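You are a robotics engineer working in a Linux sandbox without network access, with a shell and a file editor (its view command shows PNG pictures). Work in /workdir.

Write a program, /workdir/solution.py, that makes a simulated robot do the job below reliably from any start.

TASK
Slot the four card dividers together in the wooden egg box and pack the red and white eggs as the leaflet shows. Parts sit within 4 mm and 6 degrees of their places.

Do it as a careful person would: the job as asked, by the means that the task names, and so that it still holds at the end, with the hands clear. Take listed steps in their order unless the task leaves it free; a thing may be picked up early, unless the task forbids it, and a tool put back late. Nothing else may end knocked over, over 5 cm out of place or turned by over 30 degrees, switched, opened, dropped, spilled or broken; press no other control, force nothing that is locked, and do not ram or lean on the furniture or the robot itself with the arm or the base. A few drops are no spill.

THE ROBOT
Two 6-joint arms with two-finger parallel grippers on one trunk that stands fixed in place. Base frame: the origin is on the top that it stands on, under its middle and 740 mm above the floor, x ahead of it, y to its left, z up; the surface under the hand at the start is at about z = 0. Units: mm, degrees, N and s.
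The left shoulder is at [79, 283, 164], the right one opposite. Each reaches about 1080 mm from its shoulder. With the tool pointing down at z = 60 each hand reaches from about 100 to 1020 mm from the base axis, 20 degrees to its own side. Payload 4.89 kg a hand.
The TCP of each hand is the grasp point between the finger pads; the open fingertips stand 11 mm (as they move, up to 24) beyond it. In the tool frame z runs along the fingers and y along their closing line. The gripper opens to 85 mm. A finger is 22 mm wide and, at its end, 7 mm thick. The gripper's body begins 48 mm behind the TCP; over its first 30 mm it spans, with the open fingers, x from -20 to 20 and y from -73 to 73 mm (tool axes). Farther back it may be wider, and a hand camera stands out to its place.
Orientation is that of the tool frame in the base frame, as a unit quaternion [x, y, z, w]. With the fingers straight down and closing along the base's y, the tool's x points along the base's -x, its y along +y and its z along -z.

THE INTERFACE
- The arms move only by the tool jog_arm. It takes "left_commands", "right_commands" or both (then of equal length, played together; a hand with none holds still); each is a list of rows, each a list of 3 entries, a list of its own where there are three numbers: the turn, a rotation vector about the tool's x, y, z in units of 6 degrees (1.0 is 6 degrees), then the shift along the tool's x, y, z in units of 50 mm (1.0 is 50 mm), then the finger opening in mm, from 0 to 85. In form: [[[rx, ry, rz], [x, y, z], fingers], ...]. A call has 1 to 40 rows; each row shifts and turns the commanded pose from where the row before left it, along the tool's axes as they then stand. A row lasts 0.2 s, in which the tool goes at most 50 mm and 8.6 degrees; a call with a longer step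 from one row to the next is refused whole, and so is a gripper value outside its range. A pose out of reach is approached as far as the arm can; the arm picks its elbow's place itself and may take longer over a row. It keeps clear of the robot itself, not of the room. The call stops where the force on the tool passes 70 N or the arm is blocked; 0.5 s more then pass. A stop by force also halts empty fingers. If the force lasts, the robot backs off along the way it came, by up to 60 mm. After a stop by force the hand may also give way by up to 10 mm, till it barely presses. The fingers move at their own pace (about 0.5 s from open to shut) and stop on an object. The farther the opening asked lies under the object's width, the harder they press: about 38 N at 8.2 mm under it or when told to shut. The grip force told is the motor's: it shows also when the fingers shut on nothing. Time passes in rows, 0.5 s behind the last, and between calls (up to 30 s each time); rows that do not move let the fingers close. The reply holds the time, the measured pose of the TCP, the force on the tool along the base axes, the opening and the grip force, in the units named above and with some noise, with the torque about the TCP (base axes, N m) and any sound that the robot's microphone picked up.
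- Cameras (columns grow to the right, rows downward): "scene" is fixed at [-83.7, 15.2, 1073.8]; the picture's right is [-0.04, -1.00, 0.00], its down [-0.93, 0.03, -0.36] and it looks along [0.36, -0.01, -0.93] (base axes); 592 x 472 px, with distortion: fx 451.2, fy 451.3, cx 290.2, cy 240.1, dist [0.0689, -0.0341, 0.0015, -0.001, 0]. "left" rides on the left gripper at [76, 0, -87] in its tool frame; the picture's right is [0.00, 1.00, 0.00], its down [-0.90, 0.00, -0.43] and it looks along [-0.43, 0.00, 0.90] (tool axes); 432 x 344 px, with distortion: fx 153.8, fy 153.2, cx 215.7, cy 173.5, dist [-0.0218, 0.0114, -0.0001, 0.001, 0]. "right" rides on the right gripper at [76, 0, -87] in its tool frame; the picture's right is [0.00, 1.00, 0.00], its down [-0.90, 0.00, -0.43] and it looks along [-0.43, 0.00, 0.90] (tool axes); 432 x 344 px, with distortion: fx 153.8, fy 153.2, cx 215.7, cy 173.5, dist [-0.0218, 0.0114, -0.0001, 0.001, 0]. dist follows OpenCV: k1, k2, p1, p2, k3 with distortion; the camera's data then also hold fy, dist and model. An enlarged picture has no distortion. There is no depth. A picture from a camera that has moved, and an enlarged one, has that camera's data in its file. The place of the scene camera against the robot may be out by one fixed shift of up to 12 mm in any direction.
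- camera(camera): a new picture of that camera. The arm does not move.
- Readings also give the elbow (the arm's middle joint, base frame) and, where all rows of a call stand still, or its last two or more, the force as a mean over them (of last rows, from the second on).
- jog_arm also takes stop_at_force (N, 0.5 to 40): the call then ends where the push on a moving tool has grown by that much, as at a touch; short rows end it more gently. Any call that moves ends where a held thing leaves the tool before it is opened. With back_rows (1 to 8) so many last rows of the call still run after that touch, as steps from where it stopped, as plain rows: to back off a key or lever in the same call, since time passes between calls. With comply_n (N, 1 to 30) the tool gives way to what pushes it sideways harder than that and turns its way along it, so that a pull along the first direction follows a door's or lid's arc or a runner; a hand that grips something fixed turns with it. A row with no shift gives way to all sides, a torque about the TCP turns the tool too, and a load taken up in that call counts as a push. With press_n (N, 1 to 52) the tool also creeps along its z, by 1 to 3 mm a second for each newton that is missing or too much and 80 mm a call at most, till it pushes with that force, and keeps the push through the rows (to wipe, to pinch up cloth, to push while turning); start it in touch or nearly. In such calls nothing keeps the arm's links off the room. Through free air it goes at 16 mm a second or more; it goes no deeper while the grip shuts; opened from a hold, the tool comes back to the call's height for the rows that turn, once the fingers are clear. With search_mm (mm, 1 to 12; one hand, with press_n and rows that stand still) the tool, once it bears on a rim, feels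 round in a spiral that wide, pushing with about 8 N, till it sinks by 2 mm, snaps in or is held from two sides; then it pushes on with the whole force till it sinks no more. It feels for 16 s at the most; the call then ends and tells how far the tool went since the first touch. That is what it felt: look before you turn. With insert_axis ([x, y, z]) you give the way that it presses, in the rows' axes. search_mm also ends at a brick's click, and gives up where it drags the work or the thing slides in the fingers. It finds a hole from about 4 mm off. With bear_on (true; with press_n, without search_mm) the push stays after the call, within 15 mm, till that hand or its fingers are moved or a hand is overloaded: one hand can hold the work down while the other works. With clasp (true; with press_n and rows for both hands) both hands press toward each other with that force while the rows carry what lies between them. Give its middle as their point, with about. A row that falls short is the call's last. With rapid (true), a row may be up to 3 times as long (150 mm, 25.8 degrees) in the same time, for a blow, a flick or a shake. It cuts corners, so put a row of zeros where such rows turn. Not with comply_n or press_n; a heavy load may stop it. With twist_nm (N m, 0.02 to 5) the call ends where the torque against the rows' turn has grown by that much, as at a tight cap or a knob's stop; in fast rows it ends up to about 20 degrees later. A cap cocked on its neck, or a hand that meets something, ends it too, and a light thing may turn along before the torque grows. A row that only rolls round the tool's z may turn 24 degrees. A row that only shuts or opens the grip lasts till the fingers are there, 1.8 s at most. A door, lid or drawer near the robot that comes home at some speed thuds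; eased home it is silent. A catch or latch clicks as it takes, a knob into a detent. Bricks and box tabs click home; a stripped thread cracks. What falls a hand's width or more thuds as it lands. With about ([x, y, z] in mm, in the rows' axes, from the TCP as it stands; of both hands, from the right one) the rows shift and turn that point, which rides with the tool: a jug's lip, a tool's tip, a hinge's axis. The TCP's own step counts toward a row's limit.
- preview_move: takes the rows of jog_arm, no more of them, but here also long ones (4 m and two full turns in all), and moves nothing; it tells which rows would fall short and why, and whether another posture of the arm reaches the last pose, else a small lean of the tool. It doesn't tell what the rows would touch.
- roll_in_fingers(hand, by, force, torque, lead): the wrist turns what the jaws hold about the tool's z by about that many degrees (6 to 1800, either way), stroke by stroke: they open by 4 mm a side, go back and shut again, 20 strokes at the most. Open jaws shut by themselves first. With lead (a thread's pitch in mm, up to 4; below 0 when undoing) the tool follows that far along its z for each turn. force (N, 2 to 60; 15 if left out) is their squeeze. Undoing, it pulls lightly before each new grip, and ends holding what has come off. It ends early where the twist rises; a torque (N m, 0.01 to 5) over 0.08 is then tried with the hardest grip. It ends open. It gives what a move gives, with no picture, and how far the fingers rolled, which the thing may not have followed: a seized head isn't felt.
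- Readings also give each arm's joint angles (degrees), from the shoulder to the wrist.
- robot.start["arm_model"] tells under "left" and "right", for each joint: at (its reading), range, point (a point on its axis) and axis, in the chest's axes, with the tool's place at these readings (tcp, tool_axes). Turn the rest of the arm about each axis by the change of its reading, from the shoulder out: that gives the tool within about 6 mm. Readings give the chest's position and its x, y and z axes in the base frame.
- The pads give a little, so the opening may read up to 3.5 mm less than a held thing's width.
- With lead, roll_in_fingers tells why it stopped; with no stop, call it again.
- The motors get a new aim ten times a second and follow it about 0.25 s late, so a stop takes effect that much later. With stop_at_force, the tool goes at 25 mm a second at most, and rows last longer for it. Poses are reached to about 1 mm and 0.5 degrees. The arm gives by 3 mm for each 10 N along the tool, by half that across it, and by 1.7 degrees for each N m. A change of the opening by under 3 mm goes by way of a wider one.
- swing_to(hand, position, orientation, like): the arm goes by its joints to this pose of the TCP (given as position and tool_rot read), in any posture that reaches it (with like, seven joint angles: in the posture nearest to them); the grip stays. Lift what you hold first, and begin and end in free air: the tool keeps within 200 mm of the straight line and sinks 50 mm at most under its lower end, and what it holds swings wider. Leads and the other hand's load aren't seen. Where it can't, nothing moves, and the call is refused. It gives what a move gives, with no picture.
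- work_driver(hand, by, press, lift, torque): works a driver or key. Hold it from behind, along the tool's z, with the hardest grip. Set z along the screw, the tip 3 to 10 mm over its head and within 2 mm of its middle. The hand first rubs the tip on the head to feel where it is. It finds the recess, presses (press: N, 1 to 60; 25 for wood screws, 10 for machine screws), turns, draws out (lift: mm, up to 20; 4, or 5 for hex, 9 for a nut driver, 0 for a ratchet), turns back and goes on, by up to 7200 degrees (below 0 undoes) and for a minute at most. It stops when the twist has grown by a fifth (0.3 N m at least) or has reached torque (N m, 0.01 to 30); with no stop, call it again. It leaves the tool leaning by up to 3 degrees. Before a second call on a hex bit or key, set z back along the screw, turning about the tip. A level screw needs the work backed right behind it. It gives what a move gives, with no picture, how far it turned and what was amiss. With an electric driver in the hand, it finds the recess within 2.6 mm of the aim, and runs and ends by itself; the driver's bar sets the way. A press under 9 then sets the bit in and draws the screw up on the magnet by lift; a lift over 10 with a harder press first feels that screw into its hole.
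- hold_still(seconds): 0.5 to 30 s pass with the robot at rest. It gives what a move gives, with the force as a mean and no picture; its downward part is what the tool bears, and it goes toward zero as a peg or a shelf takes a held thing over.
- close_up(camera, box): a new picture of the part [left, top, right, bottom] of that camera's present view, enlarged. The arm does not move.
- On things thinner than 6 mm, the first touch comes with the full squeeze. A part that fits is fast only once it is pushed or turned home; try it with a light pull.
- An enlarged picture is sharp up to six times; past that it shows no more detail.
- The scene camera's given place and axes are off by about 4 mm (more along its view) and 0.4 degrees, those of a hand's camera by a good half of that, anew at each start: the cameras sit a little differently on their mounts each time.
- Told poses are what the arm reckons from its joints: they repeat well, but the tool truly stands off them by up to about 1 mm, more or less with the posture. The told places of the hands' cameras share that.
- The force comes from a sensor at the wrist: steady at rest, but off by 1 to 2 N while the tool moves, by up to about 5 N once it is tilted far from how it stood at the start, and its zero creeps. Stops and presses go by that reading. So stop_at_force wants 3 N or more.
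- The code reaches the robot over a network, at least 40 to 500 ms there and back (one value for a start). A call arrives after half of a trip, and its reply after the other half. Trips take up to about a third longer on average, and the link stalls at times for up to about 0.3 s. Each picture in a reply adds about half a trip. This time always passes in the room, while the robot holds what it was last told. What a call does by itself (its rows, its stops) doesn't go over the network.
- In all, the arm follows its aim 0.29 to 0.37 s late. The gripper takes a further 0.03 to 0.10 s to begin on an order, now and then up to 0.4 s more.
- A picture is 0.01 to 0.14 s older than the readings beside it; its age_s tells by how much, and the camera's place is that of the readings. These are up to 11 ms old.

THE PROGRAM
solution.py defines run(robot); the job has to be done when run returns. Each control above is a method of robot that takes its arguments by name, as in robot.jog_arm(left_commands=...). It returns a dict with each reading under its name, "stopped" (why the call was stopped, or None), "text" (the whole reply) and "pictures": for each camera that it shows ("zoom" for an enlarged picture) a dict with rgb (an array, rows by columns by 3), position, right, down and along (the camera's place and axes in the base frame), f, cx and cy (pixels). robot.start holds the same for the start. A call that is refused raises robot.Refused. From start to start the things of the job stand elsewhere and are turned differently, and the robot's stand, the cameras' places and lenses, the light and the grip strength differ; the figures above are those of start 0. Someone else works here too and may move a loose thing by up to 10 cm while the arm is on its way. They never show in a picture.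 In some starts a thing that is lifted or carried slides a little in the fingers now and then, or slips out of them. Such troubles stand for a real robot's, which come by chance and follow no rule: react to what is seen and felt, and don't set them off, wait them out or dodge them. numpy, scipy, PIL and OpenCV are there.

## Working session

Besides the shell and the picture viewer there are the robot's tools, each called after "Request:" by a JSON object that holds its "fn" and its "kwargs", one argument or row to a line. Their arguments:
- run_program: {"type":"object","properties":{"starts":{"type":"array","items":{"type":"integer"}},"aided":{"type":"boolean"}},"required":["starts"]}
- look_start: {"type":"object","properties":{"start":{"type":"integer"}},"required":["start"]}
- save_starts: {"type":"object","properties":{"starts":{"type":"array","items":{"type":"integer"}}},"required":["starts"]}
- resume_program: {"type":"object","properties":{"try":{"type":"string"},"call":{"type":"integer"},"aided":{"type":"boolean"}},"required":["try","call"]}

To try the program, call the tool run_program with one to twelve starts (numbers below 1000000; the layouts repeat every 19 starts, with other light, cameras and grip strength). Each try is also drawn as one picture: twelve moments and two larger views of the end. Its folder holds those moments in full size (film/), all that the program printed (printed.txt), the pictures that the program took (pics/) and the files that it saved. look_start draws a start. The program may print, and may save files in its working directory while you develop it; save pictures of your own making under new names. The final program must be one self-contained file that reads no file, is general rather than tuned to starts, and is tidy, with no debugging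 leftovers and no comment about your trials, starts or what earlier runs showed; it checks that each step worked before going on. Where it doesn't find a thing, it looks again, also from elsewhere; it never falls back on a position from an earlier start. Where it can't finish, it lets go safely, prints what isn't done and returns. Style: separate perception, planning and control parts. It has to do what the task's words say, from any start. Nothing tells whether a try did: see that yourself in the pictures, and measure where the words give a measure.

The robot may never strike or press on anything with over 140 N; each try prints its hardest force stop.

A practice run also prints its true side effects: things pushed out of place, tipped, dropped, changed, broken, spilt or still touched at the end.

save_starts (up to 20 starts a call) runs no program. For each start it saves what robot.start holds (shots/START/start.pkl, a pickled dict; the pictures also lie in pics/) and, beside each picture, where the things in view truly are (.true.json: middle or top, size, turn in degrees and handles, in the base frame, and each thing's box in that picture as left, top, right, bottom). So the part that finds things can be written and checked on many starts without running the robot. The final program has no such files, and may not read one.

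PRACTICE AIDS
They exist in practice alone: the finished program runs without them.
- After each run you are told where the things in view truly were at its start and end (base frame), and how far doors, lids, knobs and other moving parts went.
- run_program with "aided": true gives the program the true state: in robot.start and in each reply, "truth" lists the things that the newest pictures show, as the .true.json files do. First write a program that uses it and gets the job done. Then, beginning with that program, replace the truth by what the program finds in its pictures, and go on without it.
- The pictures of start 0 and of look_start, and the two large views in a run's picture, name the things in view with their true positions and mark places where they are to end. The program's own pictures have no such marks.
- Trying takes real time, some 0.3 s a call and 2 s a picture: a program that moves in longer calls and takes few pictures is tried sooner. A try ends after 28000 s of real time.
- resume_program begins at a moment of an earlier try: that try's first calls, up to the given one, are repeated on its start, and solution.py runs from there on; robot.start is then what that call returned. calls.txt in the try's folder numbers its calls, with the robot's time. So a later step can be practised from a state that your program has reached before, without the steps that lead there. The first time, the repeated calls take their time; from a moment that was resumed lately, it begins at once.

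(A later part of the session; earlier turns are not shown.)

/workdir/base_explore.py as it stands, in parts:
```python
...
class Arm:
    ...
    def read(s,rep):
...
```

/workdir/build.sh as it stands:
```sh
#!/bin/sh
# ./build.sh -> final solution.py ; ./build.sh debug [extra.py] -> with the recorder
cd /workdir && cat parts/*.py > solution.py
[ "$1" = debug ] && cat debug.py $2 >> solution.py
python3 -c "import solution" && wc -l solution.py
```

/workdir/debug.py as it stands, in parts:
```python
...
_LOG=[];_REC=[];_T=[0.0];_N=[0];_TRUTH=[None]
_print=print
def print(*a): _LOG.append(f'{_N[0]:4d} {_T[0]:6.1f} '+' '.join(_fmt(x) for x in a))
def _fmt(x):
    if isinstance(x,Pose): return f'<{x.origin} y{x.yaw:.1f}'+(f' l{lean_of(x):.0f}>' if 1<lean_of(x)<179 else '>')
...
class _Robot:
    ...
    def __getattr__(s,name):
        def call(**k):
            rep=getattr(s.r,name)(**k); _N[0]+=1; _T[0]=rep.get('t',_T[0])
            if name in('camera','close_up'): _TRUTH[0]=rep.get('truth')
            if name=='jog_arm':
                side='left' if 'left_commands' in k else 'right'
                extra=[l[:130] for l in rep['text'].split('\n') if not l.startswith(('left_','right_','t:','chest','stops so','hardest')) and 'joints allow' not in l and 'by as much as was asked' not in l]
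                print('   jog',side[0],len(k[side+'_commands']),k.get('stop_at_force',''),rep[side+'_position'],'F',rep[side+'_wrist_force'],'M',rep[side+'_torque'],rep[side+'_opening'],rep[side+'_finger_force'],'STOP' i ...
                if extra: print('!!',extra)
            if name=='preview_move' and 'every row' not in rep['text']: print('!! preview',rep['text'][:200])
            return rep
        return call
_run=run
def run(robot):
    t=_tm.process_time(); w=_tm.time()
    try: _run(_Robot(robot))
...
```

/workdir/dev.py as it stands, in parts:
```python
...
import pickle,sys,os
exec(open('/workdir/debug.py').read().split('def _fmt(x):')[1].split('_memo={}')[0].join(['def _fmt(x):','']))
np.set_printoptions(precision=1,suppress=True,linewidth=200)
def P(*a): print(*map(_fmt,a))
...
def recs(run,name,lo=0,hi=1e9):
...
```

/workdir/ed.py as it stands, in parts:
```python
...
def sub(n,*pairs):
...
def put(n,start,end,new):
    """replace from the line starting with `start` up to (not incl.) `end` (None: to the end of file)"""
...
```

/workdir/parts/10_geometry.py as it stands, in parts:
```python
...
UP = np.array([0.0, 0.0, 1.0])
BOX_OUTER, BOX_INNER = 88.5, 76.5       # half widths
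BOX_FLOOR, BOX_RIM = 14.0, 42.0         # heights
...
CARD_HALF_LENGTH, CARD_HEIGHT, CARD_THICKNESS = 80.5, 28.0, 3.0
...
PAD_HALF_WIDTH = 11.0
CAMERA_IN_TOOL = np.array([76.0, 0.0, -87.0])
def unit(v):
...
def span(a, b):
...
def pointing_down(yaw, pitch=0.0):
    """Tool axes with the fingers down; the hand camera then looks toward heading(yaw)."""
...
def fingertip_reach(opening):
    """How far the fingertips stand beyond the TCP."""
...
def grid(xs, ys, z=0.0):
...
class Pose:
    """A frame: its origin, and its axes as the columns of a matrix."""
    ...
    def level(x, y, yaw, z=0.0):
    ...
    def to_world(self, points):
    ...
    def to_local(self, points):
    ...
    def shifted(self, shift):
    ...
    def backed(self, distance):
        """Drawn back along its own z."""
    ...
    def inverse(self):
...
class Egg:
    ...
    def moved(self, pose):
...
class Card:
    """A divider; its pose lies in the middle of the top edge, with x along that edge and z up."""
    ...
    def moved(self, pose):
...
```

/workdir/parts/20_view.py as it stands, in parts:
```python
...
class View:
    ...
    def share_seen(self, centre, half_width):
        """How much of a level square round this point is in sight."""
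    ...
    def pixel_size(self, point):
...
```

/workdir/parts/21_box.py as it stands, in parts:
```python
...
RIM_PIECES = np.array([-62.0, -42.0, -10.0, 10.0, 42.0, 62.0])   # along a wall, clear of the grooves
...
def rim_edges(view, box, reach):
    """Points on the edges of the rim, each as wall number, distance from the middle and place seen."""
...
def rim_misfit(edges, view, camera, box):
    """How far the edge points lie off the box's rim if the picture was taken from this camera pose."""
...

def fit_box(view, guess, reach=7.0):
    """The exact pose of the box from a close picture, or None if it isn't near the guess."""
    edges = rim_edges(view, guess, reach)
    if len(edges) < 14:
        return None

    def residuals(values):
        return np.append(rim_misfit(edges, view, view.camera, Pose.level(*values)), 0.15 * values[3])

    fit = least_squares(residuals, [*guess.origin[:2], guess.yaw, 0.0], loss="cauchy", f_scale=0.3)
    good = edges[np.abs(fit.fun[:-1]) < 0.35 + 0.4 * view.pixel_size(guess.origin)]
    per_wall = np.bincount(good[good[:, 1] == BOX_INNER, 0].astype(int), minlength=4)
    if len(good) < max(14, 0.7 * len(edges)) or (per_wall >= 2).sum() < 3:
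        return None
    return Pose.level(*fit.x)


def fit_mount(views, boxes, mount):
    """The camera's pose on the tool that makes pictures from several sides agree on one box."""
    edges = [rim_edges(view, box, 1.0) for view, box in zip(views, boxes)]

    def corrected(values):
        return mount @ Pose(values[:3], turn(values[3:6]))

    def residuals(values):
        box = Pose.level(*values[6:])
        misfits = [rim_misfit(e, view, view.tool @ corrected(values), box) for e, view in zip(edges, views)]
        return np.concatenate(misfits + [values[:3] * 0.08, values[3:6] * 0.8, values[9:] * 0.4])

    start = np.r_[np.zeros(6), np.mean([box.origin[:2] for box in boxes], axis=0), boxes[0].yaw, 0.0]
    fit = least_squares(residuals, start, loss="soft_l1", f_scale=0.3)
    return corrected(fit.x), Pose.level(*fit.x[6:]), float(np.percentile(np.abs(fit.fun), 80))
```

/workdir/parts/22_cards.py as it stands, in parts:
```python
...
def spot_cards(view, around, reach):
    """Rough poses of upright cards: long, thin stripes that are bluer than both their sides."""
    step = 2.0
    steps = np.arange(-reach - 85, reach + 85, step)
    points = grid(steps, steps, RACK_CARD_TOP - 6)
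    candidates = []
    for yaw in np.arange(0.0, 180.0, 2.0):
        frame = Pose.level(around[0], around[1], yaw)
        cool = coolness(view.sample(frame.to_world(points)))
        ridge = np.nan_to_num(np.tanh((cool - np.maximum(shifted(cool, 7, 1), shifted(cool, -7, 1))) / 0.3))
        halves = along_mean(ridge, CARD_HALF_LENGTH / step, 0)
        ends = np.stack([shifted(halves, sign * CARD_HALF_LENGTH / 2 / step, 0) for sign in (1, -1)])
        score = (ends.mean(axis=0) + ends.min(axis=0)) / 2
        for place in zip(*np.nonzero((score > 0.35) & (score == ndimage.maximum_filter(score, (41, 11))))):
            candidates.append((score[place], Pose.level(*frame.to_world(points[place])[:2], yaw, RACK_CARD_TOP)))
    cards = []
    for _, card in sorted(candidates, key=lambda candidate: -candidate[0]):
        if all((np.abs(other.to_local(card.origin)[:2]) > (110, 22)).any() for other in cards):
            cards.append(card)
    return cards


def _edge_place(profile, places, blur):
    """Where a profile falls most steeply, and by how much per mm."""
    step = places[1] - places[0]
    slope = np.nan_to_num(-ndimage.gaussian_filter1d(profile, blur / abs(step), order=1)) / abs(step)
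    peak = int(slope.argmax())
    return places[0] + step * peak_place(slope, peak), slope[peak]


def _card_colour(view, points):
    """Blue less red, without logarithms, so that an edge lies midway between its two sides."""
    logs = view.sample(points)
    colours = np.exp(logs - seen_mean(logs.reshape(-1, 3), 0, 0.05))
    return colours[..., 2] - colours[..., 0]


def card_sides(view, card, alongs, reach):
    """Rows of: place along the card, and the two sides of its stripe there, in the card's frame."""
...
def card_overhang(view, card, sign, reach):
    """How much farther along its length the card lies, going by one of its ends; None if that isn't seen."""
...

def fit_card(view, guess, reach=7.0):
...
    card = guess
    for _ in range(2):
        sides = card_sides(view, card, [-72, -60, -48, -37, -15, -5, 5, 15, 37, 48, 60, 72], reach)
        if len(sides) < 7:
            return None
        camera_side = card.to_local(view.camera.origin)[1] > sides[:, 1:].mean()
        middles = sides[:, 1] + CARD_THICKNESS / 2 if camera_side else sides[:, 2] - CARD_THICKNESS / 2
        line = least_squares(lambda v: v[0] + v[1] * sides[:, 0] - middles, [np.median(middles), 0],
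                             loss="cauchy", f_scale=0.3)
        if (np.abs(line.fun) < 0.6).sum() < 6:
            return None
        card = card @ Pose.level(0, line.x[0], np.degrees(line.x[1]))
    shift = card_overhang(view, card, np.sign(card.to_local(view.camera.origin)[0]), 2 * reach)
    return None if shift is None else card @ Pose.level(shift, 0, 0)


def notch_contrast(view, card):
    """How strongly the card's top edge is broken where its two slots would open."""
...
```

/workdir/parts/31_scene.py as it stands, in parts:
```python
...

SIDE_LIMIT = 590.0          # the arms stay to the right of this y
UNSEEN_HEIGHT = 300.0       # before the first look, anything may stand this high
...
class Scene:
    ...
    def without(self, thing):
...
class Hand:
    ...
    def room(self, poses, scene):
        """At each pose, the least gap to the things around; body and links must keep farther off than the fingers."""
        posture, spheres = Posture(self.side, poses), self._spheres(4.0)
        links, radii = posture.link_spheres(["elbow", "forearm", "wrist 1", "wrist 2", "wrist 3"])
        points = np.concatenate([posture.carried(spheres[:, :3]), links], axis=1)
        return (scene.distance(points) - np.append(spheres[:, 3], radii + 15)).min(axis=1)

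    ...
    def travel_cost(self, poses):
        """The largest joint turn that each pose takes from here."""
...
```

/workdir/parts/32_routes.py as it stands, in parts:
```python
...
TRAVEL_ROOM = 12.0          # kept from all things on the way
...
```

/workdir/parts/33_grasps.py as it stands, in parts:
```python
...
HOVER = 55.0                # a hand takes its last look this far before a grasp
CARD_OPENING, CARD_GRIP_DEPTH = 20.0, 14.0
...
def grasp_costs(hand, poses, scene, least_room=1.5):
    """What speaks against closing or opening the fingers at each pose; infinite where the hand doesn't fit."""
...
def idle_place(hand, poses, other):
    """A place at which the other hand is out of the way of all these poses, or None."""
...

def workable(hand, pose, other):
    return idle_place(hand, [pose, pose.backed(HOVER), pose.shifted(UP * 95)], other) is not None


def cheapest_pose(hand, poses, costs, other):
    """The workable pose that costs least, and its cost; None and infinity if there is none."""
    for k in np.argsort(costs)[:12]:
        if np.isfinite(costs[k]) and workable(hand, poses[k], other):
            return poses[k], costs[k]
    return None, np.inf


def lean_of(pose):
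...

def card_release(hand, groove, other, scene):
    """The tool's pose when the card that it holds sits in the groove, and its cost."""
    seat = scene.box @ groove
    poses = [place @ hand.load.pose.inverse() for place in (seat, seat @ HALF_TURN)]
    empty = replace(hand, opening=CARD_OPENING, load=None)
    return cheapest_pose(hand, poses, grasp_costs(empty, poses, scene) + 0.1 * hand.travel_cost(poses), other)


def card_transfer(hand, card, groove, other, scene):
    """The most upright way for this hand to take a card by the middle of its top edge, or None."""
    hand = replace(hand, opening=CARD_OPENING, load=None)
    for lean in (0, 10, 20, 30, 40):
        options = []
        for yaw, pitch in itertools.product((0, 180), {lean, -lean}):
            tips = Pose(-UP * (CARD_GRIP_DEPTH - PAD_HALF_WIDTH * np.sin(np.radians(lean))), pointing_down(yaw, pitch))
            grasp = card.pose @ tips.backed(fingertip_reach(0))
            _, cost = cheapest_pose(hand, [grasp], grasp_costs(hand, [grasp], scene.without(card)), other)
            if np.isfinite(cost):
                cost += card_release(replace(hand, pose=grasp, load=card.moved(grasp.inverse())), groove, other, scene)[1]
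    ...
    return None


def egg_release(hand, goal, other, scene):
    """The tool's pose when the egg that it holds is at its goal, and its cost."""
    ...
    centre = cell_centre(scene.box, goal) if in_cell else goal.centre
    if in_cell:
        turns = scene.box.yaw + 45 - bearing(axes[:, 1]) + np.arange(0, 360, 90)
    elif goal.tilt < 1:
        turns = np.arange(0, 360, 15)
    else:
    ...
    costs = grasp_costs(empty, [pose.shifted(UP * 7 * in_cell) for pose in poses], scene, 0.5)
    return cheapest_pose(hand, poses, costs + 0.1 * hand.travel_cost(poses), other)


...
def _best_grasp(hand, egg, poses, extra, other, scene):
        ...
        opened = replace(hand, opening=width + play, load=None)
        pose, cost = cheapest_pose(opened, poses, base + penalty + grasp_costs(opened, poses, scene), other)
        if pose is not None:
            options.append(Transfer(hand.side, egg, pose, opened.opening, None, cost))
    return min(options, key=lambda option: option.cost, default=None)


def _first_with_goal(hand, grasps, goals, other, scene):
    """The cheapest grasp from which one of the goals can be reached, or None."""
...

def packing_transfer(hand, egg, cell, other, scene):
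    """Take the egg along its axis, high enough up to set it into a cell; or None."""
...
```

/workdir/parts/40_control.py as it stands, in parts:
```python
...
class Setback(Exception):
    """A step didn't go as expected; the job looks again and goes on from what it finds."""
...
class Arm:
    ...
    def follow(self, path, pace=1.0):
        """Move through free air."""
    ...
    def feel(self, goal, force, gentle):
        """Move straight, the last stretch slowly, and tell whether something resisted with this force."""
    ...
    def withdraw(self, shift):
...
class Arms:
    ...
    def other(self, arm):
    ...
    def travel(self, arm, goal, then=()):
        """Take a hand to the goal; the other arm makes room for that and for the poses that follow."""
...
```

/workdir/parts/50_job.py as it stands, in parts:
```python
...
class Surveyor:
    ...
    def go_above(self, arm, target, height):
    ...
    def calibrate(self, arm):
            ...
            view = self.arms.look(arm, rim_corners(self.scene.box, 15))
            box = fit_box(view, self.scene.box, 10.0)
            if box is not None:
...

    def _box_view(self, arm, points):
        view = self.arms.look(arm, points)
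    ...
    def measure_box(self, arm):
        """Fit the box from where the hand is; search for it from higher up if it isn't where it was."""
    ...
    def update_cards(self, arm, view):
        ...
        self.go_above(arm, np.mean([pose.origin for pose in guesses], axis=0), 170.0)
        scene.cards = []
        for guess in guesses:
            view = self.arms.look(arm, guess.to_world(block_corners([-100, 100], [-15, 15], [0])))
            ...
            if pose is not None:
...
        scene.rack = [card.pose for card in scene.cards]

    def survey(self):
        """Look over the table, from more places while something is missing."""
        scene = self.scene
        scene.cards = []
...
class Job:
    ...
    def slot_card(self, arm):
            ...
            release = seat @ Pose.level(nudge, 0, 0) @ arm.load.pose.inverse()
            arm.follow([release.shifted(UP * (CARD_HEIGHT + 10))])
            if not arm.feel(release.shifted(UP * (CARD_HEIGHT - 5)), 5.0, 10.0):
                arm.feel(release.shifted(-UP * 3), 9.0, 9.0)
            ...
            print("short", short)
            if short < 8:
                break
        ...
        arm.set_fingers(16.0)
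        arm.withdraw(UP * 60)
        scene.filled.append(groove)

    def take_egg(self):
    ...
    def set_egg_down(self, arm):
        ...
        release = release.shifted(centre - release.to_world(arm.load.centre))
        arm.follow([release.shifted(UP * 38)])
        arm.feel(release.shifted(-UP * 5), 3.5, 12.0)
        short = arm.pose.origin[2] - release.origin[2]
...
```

```bash
cd /workdir && python3 - <<'E'
from ed import *
sub(31,("SIDE_LIMIT = 590.0","SIDE_LIMIT = 612.0"),("radii + 15)","radii + 12)"))
sub(33,('''def workable(hand, pose, other):
    return idle_place(hand, [pose, pose.backed(HOVER), pose.shifted(UP * 95)], other) is not None


def cheapest_pose(hand, poses, costs, other):''','''def workable(hand, pose, other, scene):
    """Whether the hand can come to this pose and leave it again."""
    above = [pose.shifted(UP * 95), pose.backed(HOVER).shifted(UP * 45)]
    return (replace(hand, load=None).room(above, scene).min() > TRAVEL_ROOM + 2
            and idle_place(hand, [pose, pose.backed(HOVER), *above], other) is not None)


def cheapest_pose(hand, poses, costs, other, scene):'''),("workable(hand, poses[k], other)","workable(hand, poses[k], other, scene)"),
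("hand.travel_cost(poses), other)\n\n\ndef card_transfer","hand.travel_cost(poses), other, scene)\n\n\ndef card_transfer"),
("scene.without(card)), other)","scene), other, scene)"),
("    hand = replace(hand, opening=CARD_OPENING, load=None)\n    for lean","    hand, scene = replace(hand, opening=CARD_OPENING, load=None), scene.without(card)\n    for lean"),
('''    return cheapest_pose(hand, poses, costs + 0.1 * hand.travel_cost(poses), other)
''','''    if in_cell:
        costs += [0.15 * span(pose.to_world(CAMERA_IN_TOOL)[:2], scene.box.origin[:2]) for pose in poses]
    return cheapest_pose(hand, poses, costs + 0.1 * hand.travel_cost(poses), other, scene)
'''),("poses, scene), other)\n        if pose is not None:\n            options","poses, scene), other, scene)\n        if pose is not None:\n            options"))
put(33,'def _first_with_goal(','def packing_transfer','''def _with_goal(hand, grasps, goals, other, scene):
    """The grasp and the goal that cost least together, or None; the goals come best first."""
    best = None
    for option in sorted(filter(None, grasps), key=lambda option: option.cost)[:8]:
        loaded = replace(hand, pose=option.grasp, load=option.thing.moved(option.grasp.inverse()))
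        for rank, goal in enumerate(goals):
            if best is not None and best.cost < option.cost + 2 * rank + 15:
                break
            cost = option.cost + 2 * rank + egg_release(loaded, goal, other, scene)[1]
            if cost < (best.cost if best else np.inf):
                best = replace(option, goal=goal, cost=cost)
    return best


''')
import re
p='parts/33_grasps.py'; s=open(p).read().replace('_first_with_goal','_with_goal'); open(p,'w').write(s)
put(21,'def fit_box(','def fit_mount','''def fit_box(view, guess, reach=7.0, height_play=0.5):
    """The exact pose of the box from a close picture, or None if it isn't near the guess."""
    edges = rim_edges(view, guess, reach)
    if len(edges) < 10:
        return None

    def residuals(values):
        return np.append(rim_misfit(edges, view, view.camera, Pose.level(*values)), 0.3 * values[3] / height_play)

    fit = least_squares(residuals, [*guess.origin[:2], guess.yaw, 0.0])
    fit = least_squares(residuals, fit.x, loss="cauchy", f_scale=0.3)
    box = Pose.level(*fit.x)
    good = edges[np.abs(fit.fun[:-1]) < 0.35 + 0.4 * view.pixel_size(guess.origin)]
    per_wall = np.bincount(good[good[:, 1] == BOX_INNER, 0].astype(int), minlength=4)
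    pieces = np.concatenate([(box @ Pose.level(0, 0, 90 * wall)).to_world(grid([BOX_INNER], RIM_PIECES, BOX_RIM))[0]
                             for wall in range(4)])
    in_sight = sum(view.share_seen(piece, 13) == 1 for piece in pieces)
    both_ways = min(per_wall[::2].sum(), per_wall[1::2].sum()) >= 2
    return box if both_ways and len(good) >= max(10, 0.7 * len(edges)) and per_wall.sum() >= 0.7 * in_sight else None


''')
sub(22,('''def fit_card(view, guess, reach=7.0):
    """The exact pose of an upright card from a close picture, or None."""
    card = guess
''','''def card_line(view, guess, reach):
    """The guess moved sideways onto the top edge that the picture shows, or None."""
    card = guess
'''),('''    shift = card_overhang(view, card, np.sign(card.to''','''    return card


def card_rise(view, seat):
    """How far the two ends of a card stand over their seat, seen from aside; None if no card is there."""
    line = card_line(view, seat, 7.0)
    if line is None:
        return None
    _, aside, above = seat.to_local(view.camera.origin)
    offsets = seat.to_local(line.to_world([[-70, 0, 0], [70, 0, 0]]))[:, 1]
    return above * offsets / (offsets - aside)


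def fit_card(view, guess, reach=7.0):
    """The exact pose of an upright card from a close picture, or None."""
    card = card_line(view, guess, reach)
    if card is None:
        return None
    shift = card_overhang(view, card, np.sign(card.to'''))
sub(50,("fit_box(view, self.scene.box, 10.0)","fit_box(view, self.scene.box, 10.0, 3.0)"),
("def _box_view(self, arm, points):","def _box_view(self, arm, points):"),
('''            arm.follow([release.shifted(UP * (CARD_HEIGHT + 10))])
''','''            arm.follow([release.shifted(UP * (CARD_HEIGHT + 18))])
'''),("if short < 8:","if short < 13:"),
('''        arm.withdraw(UP * 60)
        scene.filled.append(groove)
''','''        arm.withdraw(UP * 40)
        self.check_seat(arm, groove)

    def check_seat(self, arm, groove):
        """See that the card is home, and press it down with the fingertips where it stands proud."""
        scene = self.scene
        for _ in range(4):
            seat = scene.box @ groove
            self.surveyor.go_above(arm, seat.origin + 95 * unit((scene.box.origin - seat.origin) * [1, 1, 0]), 125.0)
            view = self.surveyor.measure_box(arm)
            seat = scene.box @ groove
            rises = card_rise(view, seat)
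            if rises is None:
                break
            if rises.max() < 2.0:
                scene.filled.append(groove)
                return
            arm.fingers = 0.0
            pose = pressing_pose(arm.hand, seat.to_world([50 * np.sign(rises[1] - rises[0]), 0, 0]),
                                 self.arms.other(arm).hand, scene)
            if pose is None:
                break
            self.arms.travel(arm, pose.shifted(UP * 25), [pose])
            arm.feel(pose.shifted(-UP * 3), 10.0, 12.0)
            arm.withdraw(UP * 25)
        raise Setback("the card doesn't sit in its grooves")
'''),
("        arm.follow([release.shifted(UP * 38)])\n","        arm.follow([release.shifted(UP * 44)])\n"),
('''        scene.cards = []
        for guess in guesses:''','''        cards = []
        for guess in guesses:'''),('''                scene.cards.append(Card(pose, notch_contrast(view, pose) > 0.25))
        scene.rack = [card.pose for card in scene.cards]
''','''                cards.append(Card(pose, notch_contrast(view, pose) > 0.25))
        if len(cards) > len(scene.cards):
            scene.cards = cards
            if len(cards) >= len(scene.rack):
                scene.rack = [card.pose for card in cards]
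'''))
sub(33,('''def card_release(''','''def pressing_pose(hand, point, other, scene):
    """A pose with the shut fingertips on this point, or None."""
    poses = [Pose(point + UP * PAD_HALF_WIDTH * abs(np.sin(np.radians(pitch))), pointing_down(yaw, pitch))
             .backed(fingertip_reach(0)) for yaw in range(0, 360, 15) for pitch in (0, 15, -15, 30, -30)]
    hand = replace(hand, opening=0.0)
    costs = grasp_costs(hand, [pose.shifted(UP * 8) for pose in poses], scene) + 0.1 * hand.travel_cost(poses)
    return cheapest_pose(hand, poses, costs + [2 * lean_of(pose) for pose in poses], other, scene)[0]


def card_release('''))
sub('debug.py',("_run=run\n","_run=run\nMOST_SETBACKS=5\n"),("            rep=getattr(s.r,name)(**k);","            if _T[0]>_LIMIT: raise RuntimeError('too long')\n            rep=getattr(s.r,name)(**k);"),("_print=print\n","_print=print\n_LIMIT=900\n"))
E
python3 - <<'E'
from dev import *
n=0
for k,a,r in recs('011_start12','fit_box',0,185):
    q=fit_box(*a[:2],*([10.,3.] if len(a)>2 else []))
    if r is None or q is None or span(q.origin,r.origin)>0.3: P(k,r,q)
E
echo '
_tc=Job.take_card
def _t(self):
    if len(self.scene.cards)+len(self.scene.filled)<4: raise RuntimeError("card lost")
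    _tc(self)
Job.take_card=_t
LOOKOUTS=LOOKOUTS[:4]' > tmp/x.py; ./build.sh debug tmp/x.py
```

```text
(011_12, 174) None <[302.   89.4  -0.1] y-90.2>
(011_12, 183) None <[302.1  89.4  -0.1] y-90.2>
2182 solution.py
```

Request:
{"fn": "run_program", "kwargs": {
  "starts": [0,2,3,5,7,8,9,10,13,14,15,17]
}}

```text
start 0: the program ran to its end; ended at 630 s after 448 calls; force stops 0; side effects: none; picture: runs/012_start0/film.png
truly, at the start (base frame, mm): 
truly, at the end (base frame, mm): wooden egg box middle [315.0, 73.0, 21.0], turned -98.0 degrees; card divider middle [289.0, 76.0, 28.0], turned -98.0 degrees; card divider middle [311.0, 47.0, 28.0], turned 172.0 degrees; card divider middle [341.0, 68.0, 28.0], turned -98.0 degrees; card divider middle [319.0, 98.0, 28.0], turned 172.0 degrees; red salted egg middle [258.0, 29.0, 43.0], turned -68.0 degrees; red salted egg middle [272.0, 133.0, 43.0], turned -99.0 degrees; red salted egg middle [314.0, 73.0, 43.0], turned -135.0 degrees; red salted egg middle [373.0, 117.0, 43.0], turned 2.0 degrees; red salted egg middle [358.0, 14.0, 43.0], turned -159.0 degrees; white boiled egg middle [322.0, 124.0, 43.0], turned 138.0 degrees; white boiled egg middle [308.0, 21.0, 43.0], turned -165.0 degrees; white boiled egg middle [267.0, 80.0, 43.0], turned 79.0 degrees; white boiled egg middle [366.0, 66.0, 43.0], turned 100.0 degrees; yellow t-shirt middle [343.0, -437.0, 32.0], its own corners (two of the hem, then the upper outer ends) [[347.0, -516.0, 1.0], [339.0, -444.0, 1.0], [441.0, -388.0, 1.0], [266.0, -492.0, 1.0]], the middle of its top edge [365.0, -353.0, 5.0], 21% lying open
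  92  112.8 Looking again: the card doesn't enter its grooves.
 366  540.8 Looking again: the box wasn't found.
 385  560.9 Looking again: the box wasn't found.
 448  629.5 The dividers are slotted and the eggs packed. cpu 48 wall 728

start 2: the program ran to its end; ended at 627 s after 456 calls; force stops 0; side effects: none; picture: runs/012_start2/film.png
truly, at the start (base frame, mm): 
truly, at the end (base frame, mm): wooden egg box middle [326.0, 94.0, 21.0], turned -113.0 degrees; card divider middle [302.0, 104.0, 28.0], turned -113.0 degrees; card divider middle [316.0, 70.0, 28.0], turned 157.0 degrees; card divider middle [350.0, 84.0, 28.0], turned -113.0 degrees; card divider middle [337.0, 117.0, 28.0], turned 157.0 degrees; red salted egg middle [327.0, 94.0, 43.0], turned 80.0 degrees; red salted egg middle [300.0, 162.0, 43.0], turned -171.0 degrees; red salted egg middle [259.0, 68.0, 43.0], turned -120.0 degrees; red salted egg middle [354.0, 27.0, 43.0], turned 142.0 degrees; red salted egg middle [393.0, 121.0, 43.0], turned 133.0 degrees; white boiled egg middle [347.0, 139.0, 43.0], turned 70.0 degrees; white boiled egg middle [306.0, 47.0, 43.0], turned 55.0 degrees; white boiled egg middle [280.0, 115.0, 43.0], turned -137.0 degrees; white boiled egg middle [374.0, 72.0, 43.0], turned 130.0 degrees; yellow t-shirt middle [343.0, -437.0, 32.0], its own corners (two of the hem, then the upper outer ends) [[347.0, -516.0, 1.0], [339.0, -444.0, 1.0], [441.0, -388.0, 1.0], [266.0, -492.0, 1.0]], the middle of its top edge [365.0, -353.0, 5.0], 21% lying open; egg leaflet middle [620.0, 127.0, 133.0], turned -88.0 degrees
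 314  447.8 Looking again: the place in the box can't be reached.
 341  473.9 Looking again: the place in the box can't be reached.
 433  602.7 Looking again: no egg is there that can be taken.
 456  627.0 The dividers are slotted and the eggs packed. cpu 50 wall 760

start 3: the program ran to its end; ended at 692 s after 507 calls; force stops 0; side effects: none; picture: runs/012_start3/film.png
truly, at the start (base frame, mm): 
truly, at the end (base frame, mm): wooden egg box middle [340.0, 11.0, 21.0], turned -3.0 degrees; card divider middle [338.0, -14.0, 28.0], turned 177.0 degrees; card divider middle [314.0, 13.0, 28.0], turned -93.0 degrees; card divider middle [341.0, 38.0, 28.0], turned 177.0 degrees; card divider middle [366.0, 10.0, 28.0], turned -93.0 degrees; red salted egg middle [338.0, 12.0, 43.0], turned -171.0 degrees; red salted egg middle [292.0, 67.0, 43.0], turned 39.0 degrees; red salted egg middle [288.0, -38.0, 43.0], turned -70.0 degrees; red salted egg middle [395.0, 60.0, 43.0], turned 30.0 degrees; red salted egg middle [388.0, -43.0, 43.0], turned -166.0 degrees; white boiled egg middle [288.0, 16.0, 43.0], turned 62.0 degrees; white boiled egg middle [391.0, 7.0, 43.0], turned 68.0 degrees; white boiled egg middle [341.0, 63.0, 43.0], turned -4.0 degrees; white boiled egg middle [514.0, -427.0, 29.0], turned 9.0 degrees; yellow t-shirt middle [343.0, -537.0, 32.0], its own corners (two of the hem, then the upper outer ends) [[347.0, -616.0, 1.0], [339.0, -544.0, 1.0], [441.0, -488.0, 1.0], [266.0, -592.0, 1.0]], the middle of its top edge [365.0, -453.0, 5.0], 21% lying open
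 364  529.2 Looking again: the egg didn't stay where it was put.
 419  602.1 Looking again: the place in the box can't be reached.
 446  626.8 Looking again: the place in the box can't be reached.
 473  651.8 Looking again: the place in the box can't be reached.
 500  676.4 Looking again: the place in the box can't be reached.
 507  692.4 Not done: 0 dividers and 1 eggs are not in their places. cpu 46 wall 833

start 5: the program ran to its end; ended at 906 s after 558 calls; force stops 0; side effects: none; picture: runs/012_start5/film.png
truly, at the start (base frame, mm): 
truly, at the end (base frame, mm): wooden egg box middle [393.0, -88.0, 21.0], turned 176.0 degrees; card divider middle [391.0, -114.0, 28.0], turned 177.0 degrees; card divider middle [419.0, -90.0, 28.0], turned -94.0 degrees; card divider middle [395.0, -62.0, 28.0], turned 176.0 degrees; card divider middle [367.0, -87.0, 28.0], turned -94.0 degrees; red salted egg middle [344.0, -33.0, 43.0], turned -55.0 degrees; red salted egg middle [440.0, -142.0, 43.0], turned -163.0 degrees; red salted egg middle [447.0, -39.0, 43.0], turned -6.0 degrees; red salted egg middle [393.0, -88.0, 43.0], turned 98.0 degrees; red salted egg middle [337.0, -136.0, 43.0], turned 118.0 degrees; white boiled egg middle [443.0, -92.0, 43.0], turned -35.0 degrees; white boiled egg middle [396.0, -36.0, 43.0], turned 77.0 degrees; white boiled egg middle [390.0, -139.0, 43.0], turned -80.0 degrees; white boiled egg middle [340.0, -84.0, 43.0], turned 97.0 degrees
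   1    2.2 !! (head pan, tilt: [-9.2, 51.2])
   2    4.7 !! (head pan, tilt: [-9.2, 51.2])
   4    9.7 !! (head pan, tilt: [-9.2, 51.2])
   7   14.3 !! (head pan, tilt: [-9.2, 51.2])
  12   21.6 !! (head pan, tilt: [-9.2, 51.2])
  14   26.6 !! (head pan, tilt: [-9.2, 51.2])
  17   30.2 !! (head pan, tilt: [-9.2, 51.2])
  20   35.0 !! (head pan, tilt: [-9.2, 51.2])
_T[0]>_LIMIT: raise RuntimeError('too long')
                     ^^^^^^^^^^^^^^^^^^^^^^^^^^^^^^
RuntimeError: too long
 cpu 56 wall 982

start 7: the program ran to its end; ended at 427 s after 264 calls; force stops 0; side effects: none; picture: runs/012_start7/film.png
truly, at the start (base frame, mm): 
truly, at the end (base frame, mm): wooden egg box middle [285.0, 113.0, 21.0], turned -87.0 degrees; card divider middle [259.0, 112.0, 28.0], turned -87.0 degrees; card divider middle [286.0, 88.0, 28.0], turned -177.0 degrees; card divider middle [311.0, 114.0, 28.0], turned -87.0 degrees; card divider middle [284.0, 139.0, 28.0], turned -177.0 degrees; red salted egg middle [230.0, 163.0, 43.0], turned -6.0 degrees; red salted egg middle [482.0, -81.0, 20.0], turned -24.0 degrees; red salted egg middle [335.0, 166.0, 43.0], turned -43.0 degrees; red salted egg middle [305.0, -9.0, 20.0], turned 4.0 degrees; red salted egg middle [539.0, -221.0, 23.0], turned -150.0 degrees; white boiled egg middle [130.0, -111.0, 29.0], turned 62.0 degrees; white boiled egg middle [382.0, -85.0, 33.0], turned 90.0 degrees; white boiled egg middle [467.0, 79.0, 29.0], turned 70.0 degrees; white boiled egg middle [245.0, -289.0, 29.0], turned -102.0 degrees; yellow t-shirt middle [343.0, -437.0, 32.0], its own corners (two of the hem, then the upper outer ends) [[347.0, -516.0, 1.0], [339.0, -444.0, 1.0], [441.0, -388.0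, 1.0], [266.0, -492.0, 1.0]], the middle of its top edge [365.0, -353.0, 5.0], 21% lying open; divider block middle [301.0, 338.0, 8.0], turned -85.0 degrees
 188  305.2 !! (stopped in row 9 (right hand): the held thing left the tool; the commanded pose is now the measured one)
 188  305.2 Looking again: the right hand has lost what it held.
 202  320.8 Looking again: an egg isn't where it was.
 236  385.5 Looking again: an egg isn't where it was.
 249  403.3 Looking again: an egg isn't where it was.
 262  420.9 Looking again: an egg isn't where it was.
 264  426.9 Not done: 0 dividers and 7 eggs are not in their places. cpu 35 wall 443

start 8: the program ran to its end; ended at 161 s after 132 calls; force stops 0; side effects: none; picture: runs/012_start8/film.png
truly, at the start (base frame, mm): 
truly, at the end (base frame, mm): wooden egg box middle [286.0, 122.0, 21.0], turned 174.0 degrees; card divider middle [230.0, 335.0, 22.0], turned -93.0 degrees; card divider middle [272.0, 333.0, 22.0], turned -93.0 degrees; card divider middle [288.0, 148.0, 28.0], turned 174.0 degrees; card divider middle [355.0, 329.0, 22.0], turned -93.0 degrees; red salted egg middle [303.0, -297.0, 29.0], turned -14.0 degrees; red salted egg middle [141.0, -36.0, 29.0], turned -148.0 degrees; red salted egg middle [175.0, -280.0, 29.0], turned 25.0 degrees; red salted egg middle [134.0, 65.0, 29.0], turned 13.0 degrees; red salted egg middle [135.0, -194.0, 29.0], turned -63.0 degrees; white boiled egg middle [427.0, 112.0, 29.0], turned -111.0 degrees; white boiled egg middle [480.0, -223.0, 21.0], turned -20.0 degrees; white boiled egg middle [439.0, -4.0, 29.0], turned -123.0 degrees; white boiled egg middle [383.0, -305.0, 29.0], turned -10.0 degrees; yellow t-shirt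 middle [343.0, -437.0, 32.0], its own corners (two of the hem, then the upper outer ends) [[347.0, -516.0, 1.0], [339.0, -444.0, 1.0], [441.0, -388.0, 1.0], [266.0, -492.0, 1.0]], the middle of its top edge [365.0, -353.0, 5.0], 21% lying open
   1    2.4 !! (head pan, tilt: [12.9, 60.8])
   2    4.7 !! (head pan, tilt: [12.9, 60.8])
   4    7.8 !! (head pan, tilt: [12.9, 60.8])
   7   12.1 !! (head pan, tilt: [12.9, 60.8])
  12   20.0 !! (head pan, tilt: [12.9, 60.8])
  15   23.1 !! (head pan, tilt: [12.9, 60.8])
  18   27.7 !! (head pan, tilt: [12.9, 60.8])
  21   32.4 !! (head pan, tilt: [12.9, 60.8])
d lost")
                                                       ^^^^^^^^^^^^^^^^^^^^^^^^^^^^^^^
RuntimeError: card lost
 cpu 23 wall 204

start 9: the program ran to its end; ended at 768 s after 499 calls; force stops 0; side effects: none; picture: runs/012_start9/film.png
truly, at the start (base frame, mm): 
truly, at the end (base frame, mm): wooden egg box middle [285.0, 80.0, 21.0], turned -92.0 degrees; card divider middle [259.0, 81.0, 28.0], turned -92.0 degrees; card divider middle [284.0, 53.0, 28.0], turned 178.0 degrees; card divider middle [311.0, 79.0, 28.0], turned -92.0 degrees; card divider middle [285.0, 106.0, 28.0], turned 178.0 degrees; red salted egg middle [335.0, 27.0, 43.0], turned -26.0 degrees; red salted egg middle [237.0, 132.0, 43.0], turned 151.0 degrees; red salted egg middle [286.0, 80.0, 43.0], turned -14.0 degrees; red salted egg middle [339.0, 130.0, 43.0], turned -29.0 degrees; red salted egg middle [233.0, 31.0, 43.0], turned -158.0 degrees; white boiled egg middle [335.0, 78.0, 43.0], turned 128.0 degrees; white boiled egg middle [286.0, 132.0, 43.0], turned 42.0 degrees; white boiled egg middle [234.0, 82.0, 43.0], turned 84.0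 degrees; white boiled egg middle [283.0, 28.0, 43.0], turned 136.0 degrees; yellow t-shirt middle [343.0, -437.0, 32.0], its own corners (two of the hem, then the upper outer ends) [[347.0, -516.0, 1.0], [339.0, -444.0, 1.0], [441.0, -388.0, 1.0], [266.0, -492.0, 1.0]], the middle of its top edge [365.0, -353.0, 5.0], 21% lying open; egg leaflet middle [610.0, 162.0, 133.0], turned -88.0 degrees
 210  336.7 Looking again: the egg didn't stay where it was put.
 370  611.5 Looking again: the place in the box can't be reached.
 397  642.2 Looking again: the place in the box can't be reached.
 440  690.6 Looking again: an egg isn't where it was.
 497  757.5 Looking again: no egg is there that can be taken.
 499  768.4 Not done: 0 dividers and 5 eggs are not in their places. cpu 53 wall 830

start 10: the program ran to its end; ended at 515 s after 387 calls; force stops 0; side effects: none; picture: runs/012_start10/film.png
truly, at the start (base frame, mm): 
truly, at the end (base frame, mm): wooden egg box middle [209.0, -5.0, 21.0], turned 58.0 degrees; card divider middle [186.0, 9.0, 28.0], turned -122.0 degrees; card divider middle [222.0, 17.0, 28.0], turned -32.0 degrees; card divider middle [230.0, -19.0, 28.0], turned -122.0 degrees; card divider middle [194.0, -27.0, 28.0], turned 149.0 degrees; red salted egg middle [210.0, -5.0, 43.0], turned -167.0 degrees; red salted egg middle [280.0, 12.0, 43.0], turned 0.0 degrees; red salted egg middle [224.0, -76.0, 43.0], turned 72.0 degrees; red salted egg middle [191.0, 65.0, 43.0], turned 104.0 degrees; red salted egg middle [139.0, -23.0, 43.0], turned -134.0 degrees; white boiled egg middle [236.0, 38.0, 43.0], turned -167.0 degrees; white boiled egg middle [164.0, 20.0, 43.0], turned 102.0 degrees; white boiled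 egg middle [254.0, -31.0, 43.0], turned -133.0 degrees; white boiled egg middle [183.0, -49.0, 43.0], turned 35.0 degrees; yellow t-shirt middle [293.0, -537.0, 32.0], its own corners (two of the hem, then the upper outer ends) [[298.0, -616.0, 1.0], [289.0, -544.0, 1.0], [391.0, -487.0, 1.0], [216.0, -592.0, 1.0]], the middle of its top edge [315.0, -453.0, 5.0], 21% lying open
 222  294.2 !! (stopped in row 9 (right hand): the held thing left the tool; the commanded pose is now the measured one)
 222  294.2 Looking again: the right hand has lost what it held.
 335  457.0 Looking again: the place in the box can't be reached.
 387  514.5 The dividers are slotted and the eggs packed. cpu 40 wall 589

start 13: the program ran to its end; ended at 576 s after 430 calls; force stops 0; side effects: none; picture: runs/012_start13/film.png
truly, at the start (base frame, mm): 
truly, at the end (base frame, mm): wooden egg box middle [302.0, 90.0, 21.0], turned -90.0 degrees; card divider middle [276.0, 89.0, 28.0], turned -90.0 degrees; card divider middle [302.0, 63.0, 28.0], turned -180.0 degrees; card divider middle [328.0, 90.0, 28.0], turned -90.0 degrees; card divider middle [303.0, 116.0, 28.0], turned -180.0 degrees; red salted egg middle [302.0, 91.0, 43.0], turned -156.0 degrees; red salted egg middle [353.0, 142.0, 43.0], turned -99.0 degrees; red salted egg middle [353.0, 40.0, 43.0], turned -99.0 degrees; red salted egg middle [251.0, 141.0, 43.0], turned 158.0 degrees; red salted egg middle [249.0, 39.0, 43.0], turned -27.0 degrees; white boiled egg middle [470.0, -219.0, 29.0], turned 149.0 degrees; white boiled egg middle [302.0, 141.0, 43.0], turned 43.0 degrees; white boiled egg middle [345.0, -122.0, 25.0], turned 176.0 degrees; white boiled egg middle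 [250.0, 90.0, 43.0], turned 165.0 degrees; yellow t-shirt middle [343.0, -436.0, 31.0], its own corners (two of the hem, then the upper outer ends) [[348.0, -516.0, 1.0], [339.0, -444.0, 1.0], [441.0, -387.0, 1.0], [266.0, -492.0, 1.0]], the middle of its top edge [367.0, -353.0, 5.0], 21% lying open
 243  335.3 !! (stopped in row 25 (right hand): the held thing left the tool; the commanded pose is now the measured one)
 243  335.3 Looking again: the right hand has lost what it held.
 332  467.1 !! (heard: thud, stopped in row 9 (right hand): the held thing left the tool; the commanded pose is now the measured one)
 332  467.1 Looking again: the right hand has lost what it held.
 369  510.3 Looking again: the box wasn't found.
 396  535.2 Looking again: the place in the box can't be reached.
 423  560.8 Looking again: the place in the box can't be reached.
 430  576.1 Not done: 0 dividers and 2 eggs are not in their places. cpu 41 wall 711

start 14: the program ran to its end; ended at 554 s after 443 calls; force stops 0; side effects: none; picture: runs/012_start14/film.png
truly, at the start (base frame, mm): 
truly, at the end (base frame, mm): wooden egg box middle [289.0, 20.0, 21.0], turned -86.0 degrees; card divider middle [263.0, 18.0, 28.0], turned -86.0 degrees; card divider middle [291.0, -6.0, 28.0], turned -176.0 degrees; card divider middle [315.0, 21.0, 28.0], turned -86.0 degrees; card divider middle [288.0, 45.0, 28.0], turned -176.0 degrees; red salted egg middle [235.0, 67.0, 43.0], turned -160.0 degrees; red salted egg middle [337.0, 73.0, 43.0], turned -27.0 degrees; red salted egg middle [343.0, -27.0, 43.0], turned -94.0 degrees; red salted egg middle [241.0, -36.0, 43.0], turned -21.0 degrees; red salted egg middle [290.0, 18.0, 43.0], turned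 87.0 degrees; white boiled egg middle [322.0, -428.0, 21.0], turned -15.0 degrees; white boiled egg middle [347.0, -104.0, 20.0], turned 22.0 degrees; white boiled egg middle [292.0, -32.0, 43.0], turned 43.0 degrees; white boiled egg middle [436.0, -331.0, 29.0], turned -11.0 degrees; yellow t-shirt middle [343.0, -537.0, 32.0], its own corners (two of the hem, then the upper outer ends) [[347.0, -616.0, 1.0], [339.0, -544.0, 1.0], [441.0, -488.0, 1.0], [266.0, -592.0, 1.0]], the middle of its top edge [365.0, -453.0, 5.0], 21% lying open
 319  428.2 Looking again: the place in the box can't be reached.
 352  458.9 Looking again: the place in the box can't be reached.
 376  481.8 Looking again: the box wasn't found.
 409  512.9 Looking again: the box wasn't found.
 436  537.1 Looking again: the place in the box can't be reached.
 443  554.4 Not done: 0 dividers and 3 eggs are not in their places. cpu 41 wall 680

start 15: the program ran to its end; ended at 863 s after 484 calls; force stops 0; side effects: none; picture: runs/012_start15/film.png
truly, at the start (base frame, mm): 
truly, at the end (base frame, mm): wooden egg box middle [285.0, -28.0, 21.0], turned 170.0 degrees; card divider middle [280.0, -53.0, 28.0], turned 170.0 degrees; card divider middle [259.0, -22.0, 28.0], turned -100.0 degrees; card divider middle [290.0, -2.0, 28.0], turned 170.0 degrees; card divider middle [311.0, -32.0, 28.0], turned -100.0 degrees; red salted egg middle [327.0, -88.0, 43.0], turned -95.0 degrees; red salted egg middle [244.0, 32.0, 43.0], turned 126.0 degrees; red salted egg middle [285.0, -28.0, 43.0], turned -25.0 degrees; red salted egg middle [346.0, 13.0, 43.0], turned -21.0 degrees; red salted egg middle [227.0, -70.0, 43.0], turned -61.0 degrees; white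 boiled egg middle [293.0, 22.0, 43.0], turned -97.0 degrees; white boiled egg middle [275.0, -79.0, 43.0], turned -171.0 degrees; white boiled egg middle [337.0, -37.0, 43.0], turned -24.0 degrees; white boiled egg middle [235.0, -20.0, 43.0], turned 47.0 degrees; yellow t-shirt middle [343.0, -537.0, 32.0], its own corners (two of the hem, then the upper outer ends) [[348.0, -616.0, 1.0], [339.0, -544.0, 1.0], [441.0, -487.0, 1.0], [266.0, -592.0, 1.0]], the middle of its top edge [365.0, -453.0, 5.0], 21% lying open
 185  320.6 Looking again: an egg isn't where it was.
 380  696.9 Looking again: the place in the box can't be reached.
 407  732.7 Looking again: the place in the box can't be reached.
 484  862.7 The dividers are slotted and the eggs packed. cpu 47 wall 893

start 17: the program ran to its end; ended at 167 s after 151 calls; force stops 0; side effects: none; picture: runs/012_start17/film.png
truly, at the start (base frame, mm): 
truly, at the end (base frame, mm): wooden egg box middle [249.0, 7.0, 21.0], turned -1.0 degrees; card divider middle [237.0, 234.0, 22.0], turned -88.0 degrees; card divider middle [279.0, 235.0, 22.0], turned -88.0 degrees; card divider middle [250.0, 33.0, 28.0], turned 179.0 degrees; card divider middle [362.0, 238.0, 22.0], turned -88.0 degrees; red salted egg middle [400.0, 74.0, 29.0], turned 85.0 degrees; red salted egg middle [150.0, -313.0, 29.0], turned -27.0 degrees; red salted egg middle [152.0, -202.0, 29.0], turned -3.0 degrees; red salted egg middle [414.0, -44.0, 29.0], turned -84.0 degrees; red salted egg middle [337.0, -119.0, 23.0], turned -10.0 degrees; white boiled egg middle [548.0, -348.0, 29.0], turned -72.0 degrees; white boiled egg middle [370.0, -404.0, 29.0], turned -38.0 degrees; white boiled egg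 middle [470.0, -107.0, 29.0], turned -173.0 degrees; white boiled egg middle [452.0, -279.0, 29.0], turned 56.0 degrees; yellow t-shirt middle [343.0, -537.0, 32.0], its own corners (two of the hem, then the upper outer ends) [[347.0, -616.0, 1.0], [339.0, -544.0, 1.0], [441.0, -488.0, 1.0], [266.0, -592.0, 1.0]], the middle of its top edge [365.0, -453.0, 5.0], 21% lying open
 104  121.0 Looking again: the card doesn't sit in its grooves.
 151  167.2 !! CRASH Traceback (most recent call last):
  File "solution.py", line 2171, in run
    try: _run(_Robot(robot))
         ~~~~^^^^^^^^^^^^^^^
  File "solution.py", line 2100, in run
    done = job.work()
  File "solution.py", line 1912, in work
    if self.step():
       ~~~~~~~~~^^
  File "solution.py", line 1935, in step
    self.take_card()
    ~~~~~~~~~~~~~~^^
  File "solution.py", line 2179, in _t
    if len(self.scene.cards)+len(self.scene.filled)<4: raise RuntimeError("card lost")
                                                       ^^^^^^^^^^^^^^^^^^^^^^^^^^^^^^^
RuntimeError: card lost

d lost")
                                                       ^^^^^^^^^^^^^^^^^^^^^^^^^^^^^^^
RuntimeError: card lost
 cpu 23 wall 208
```

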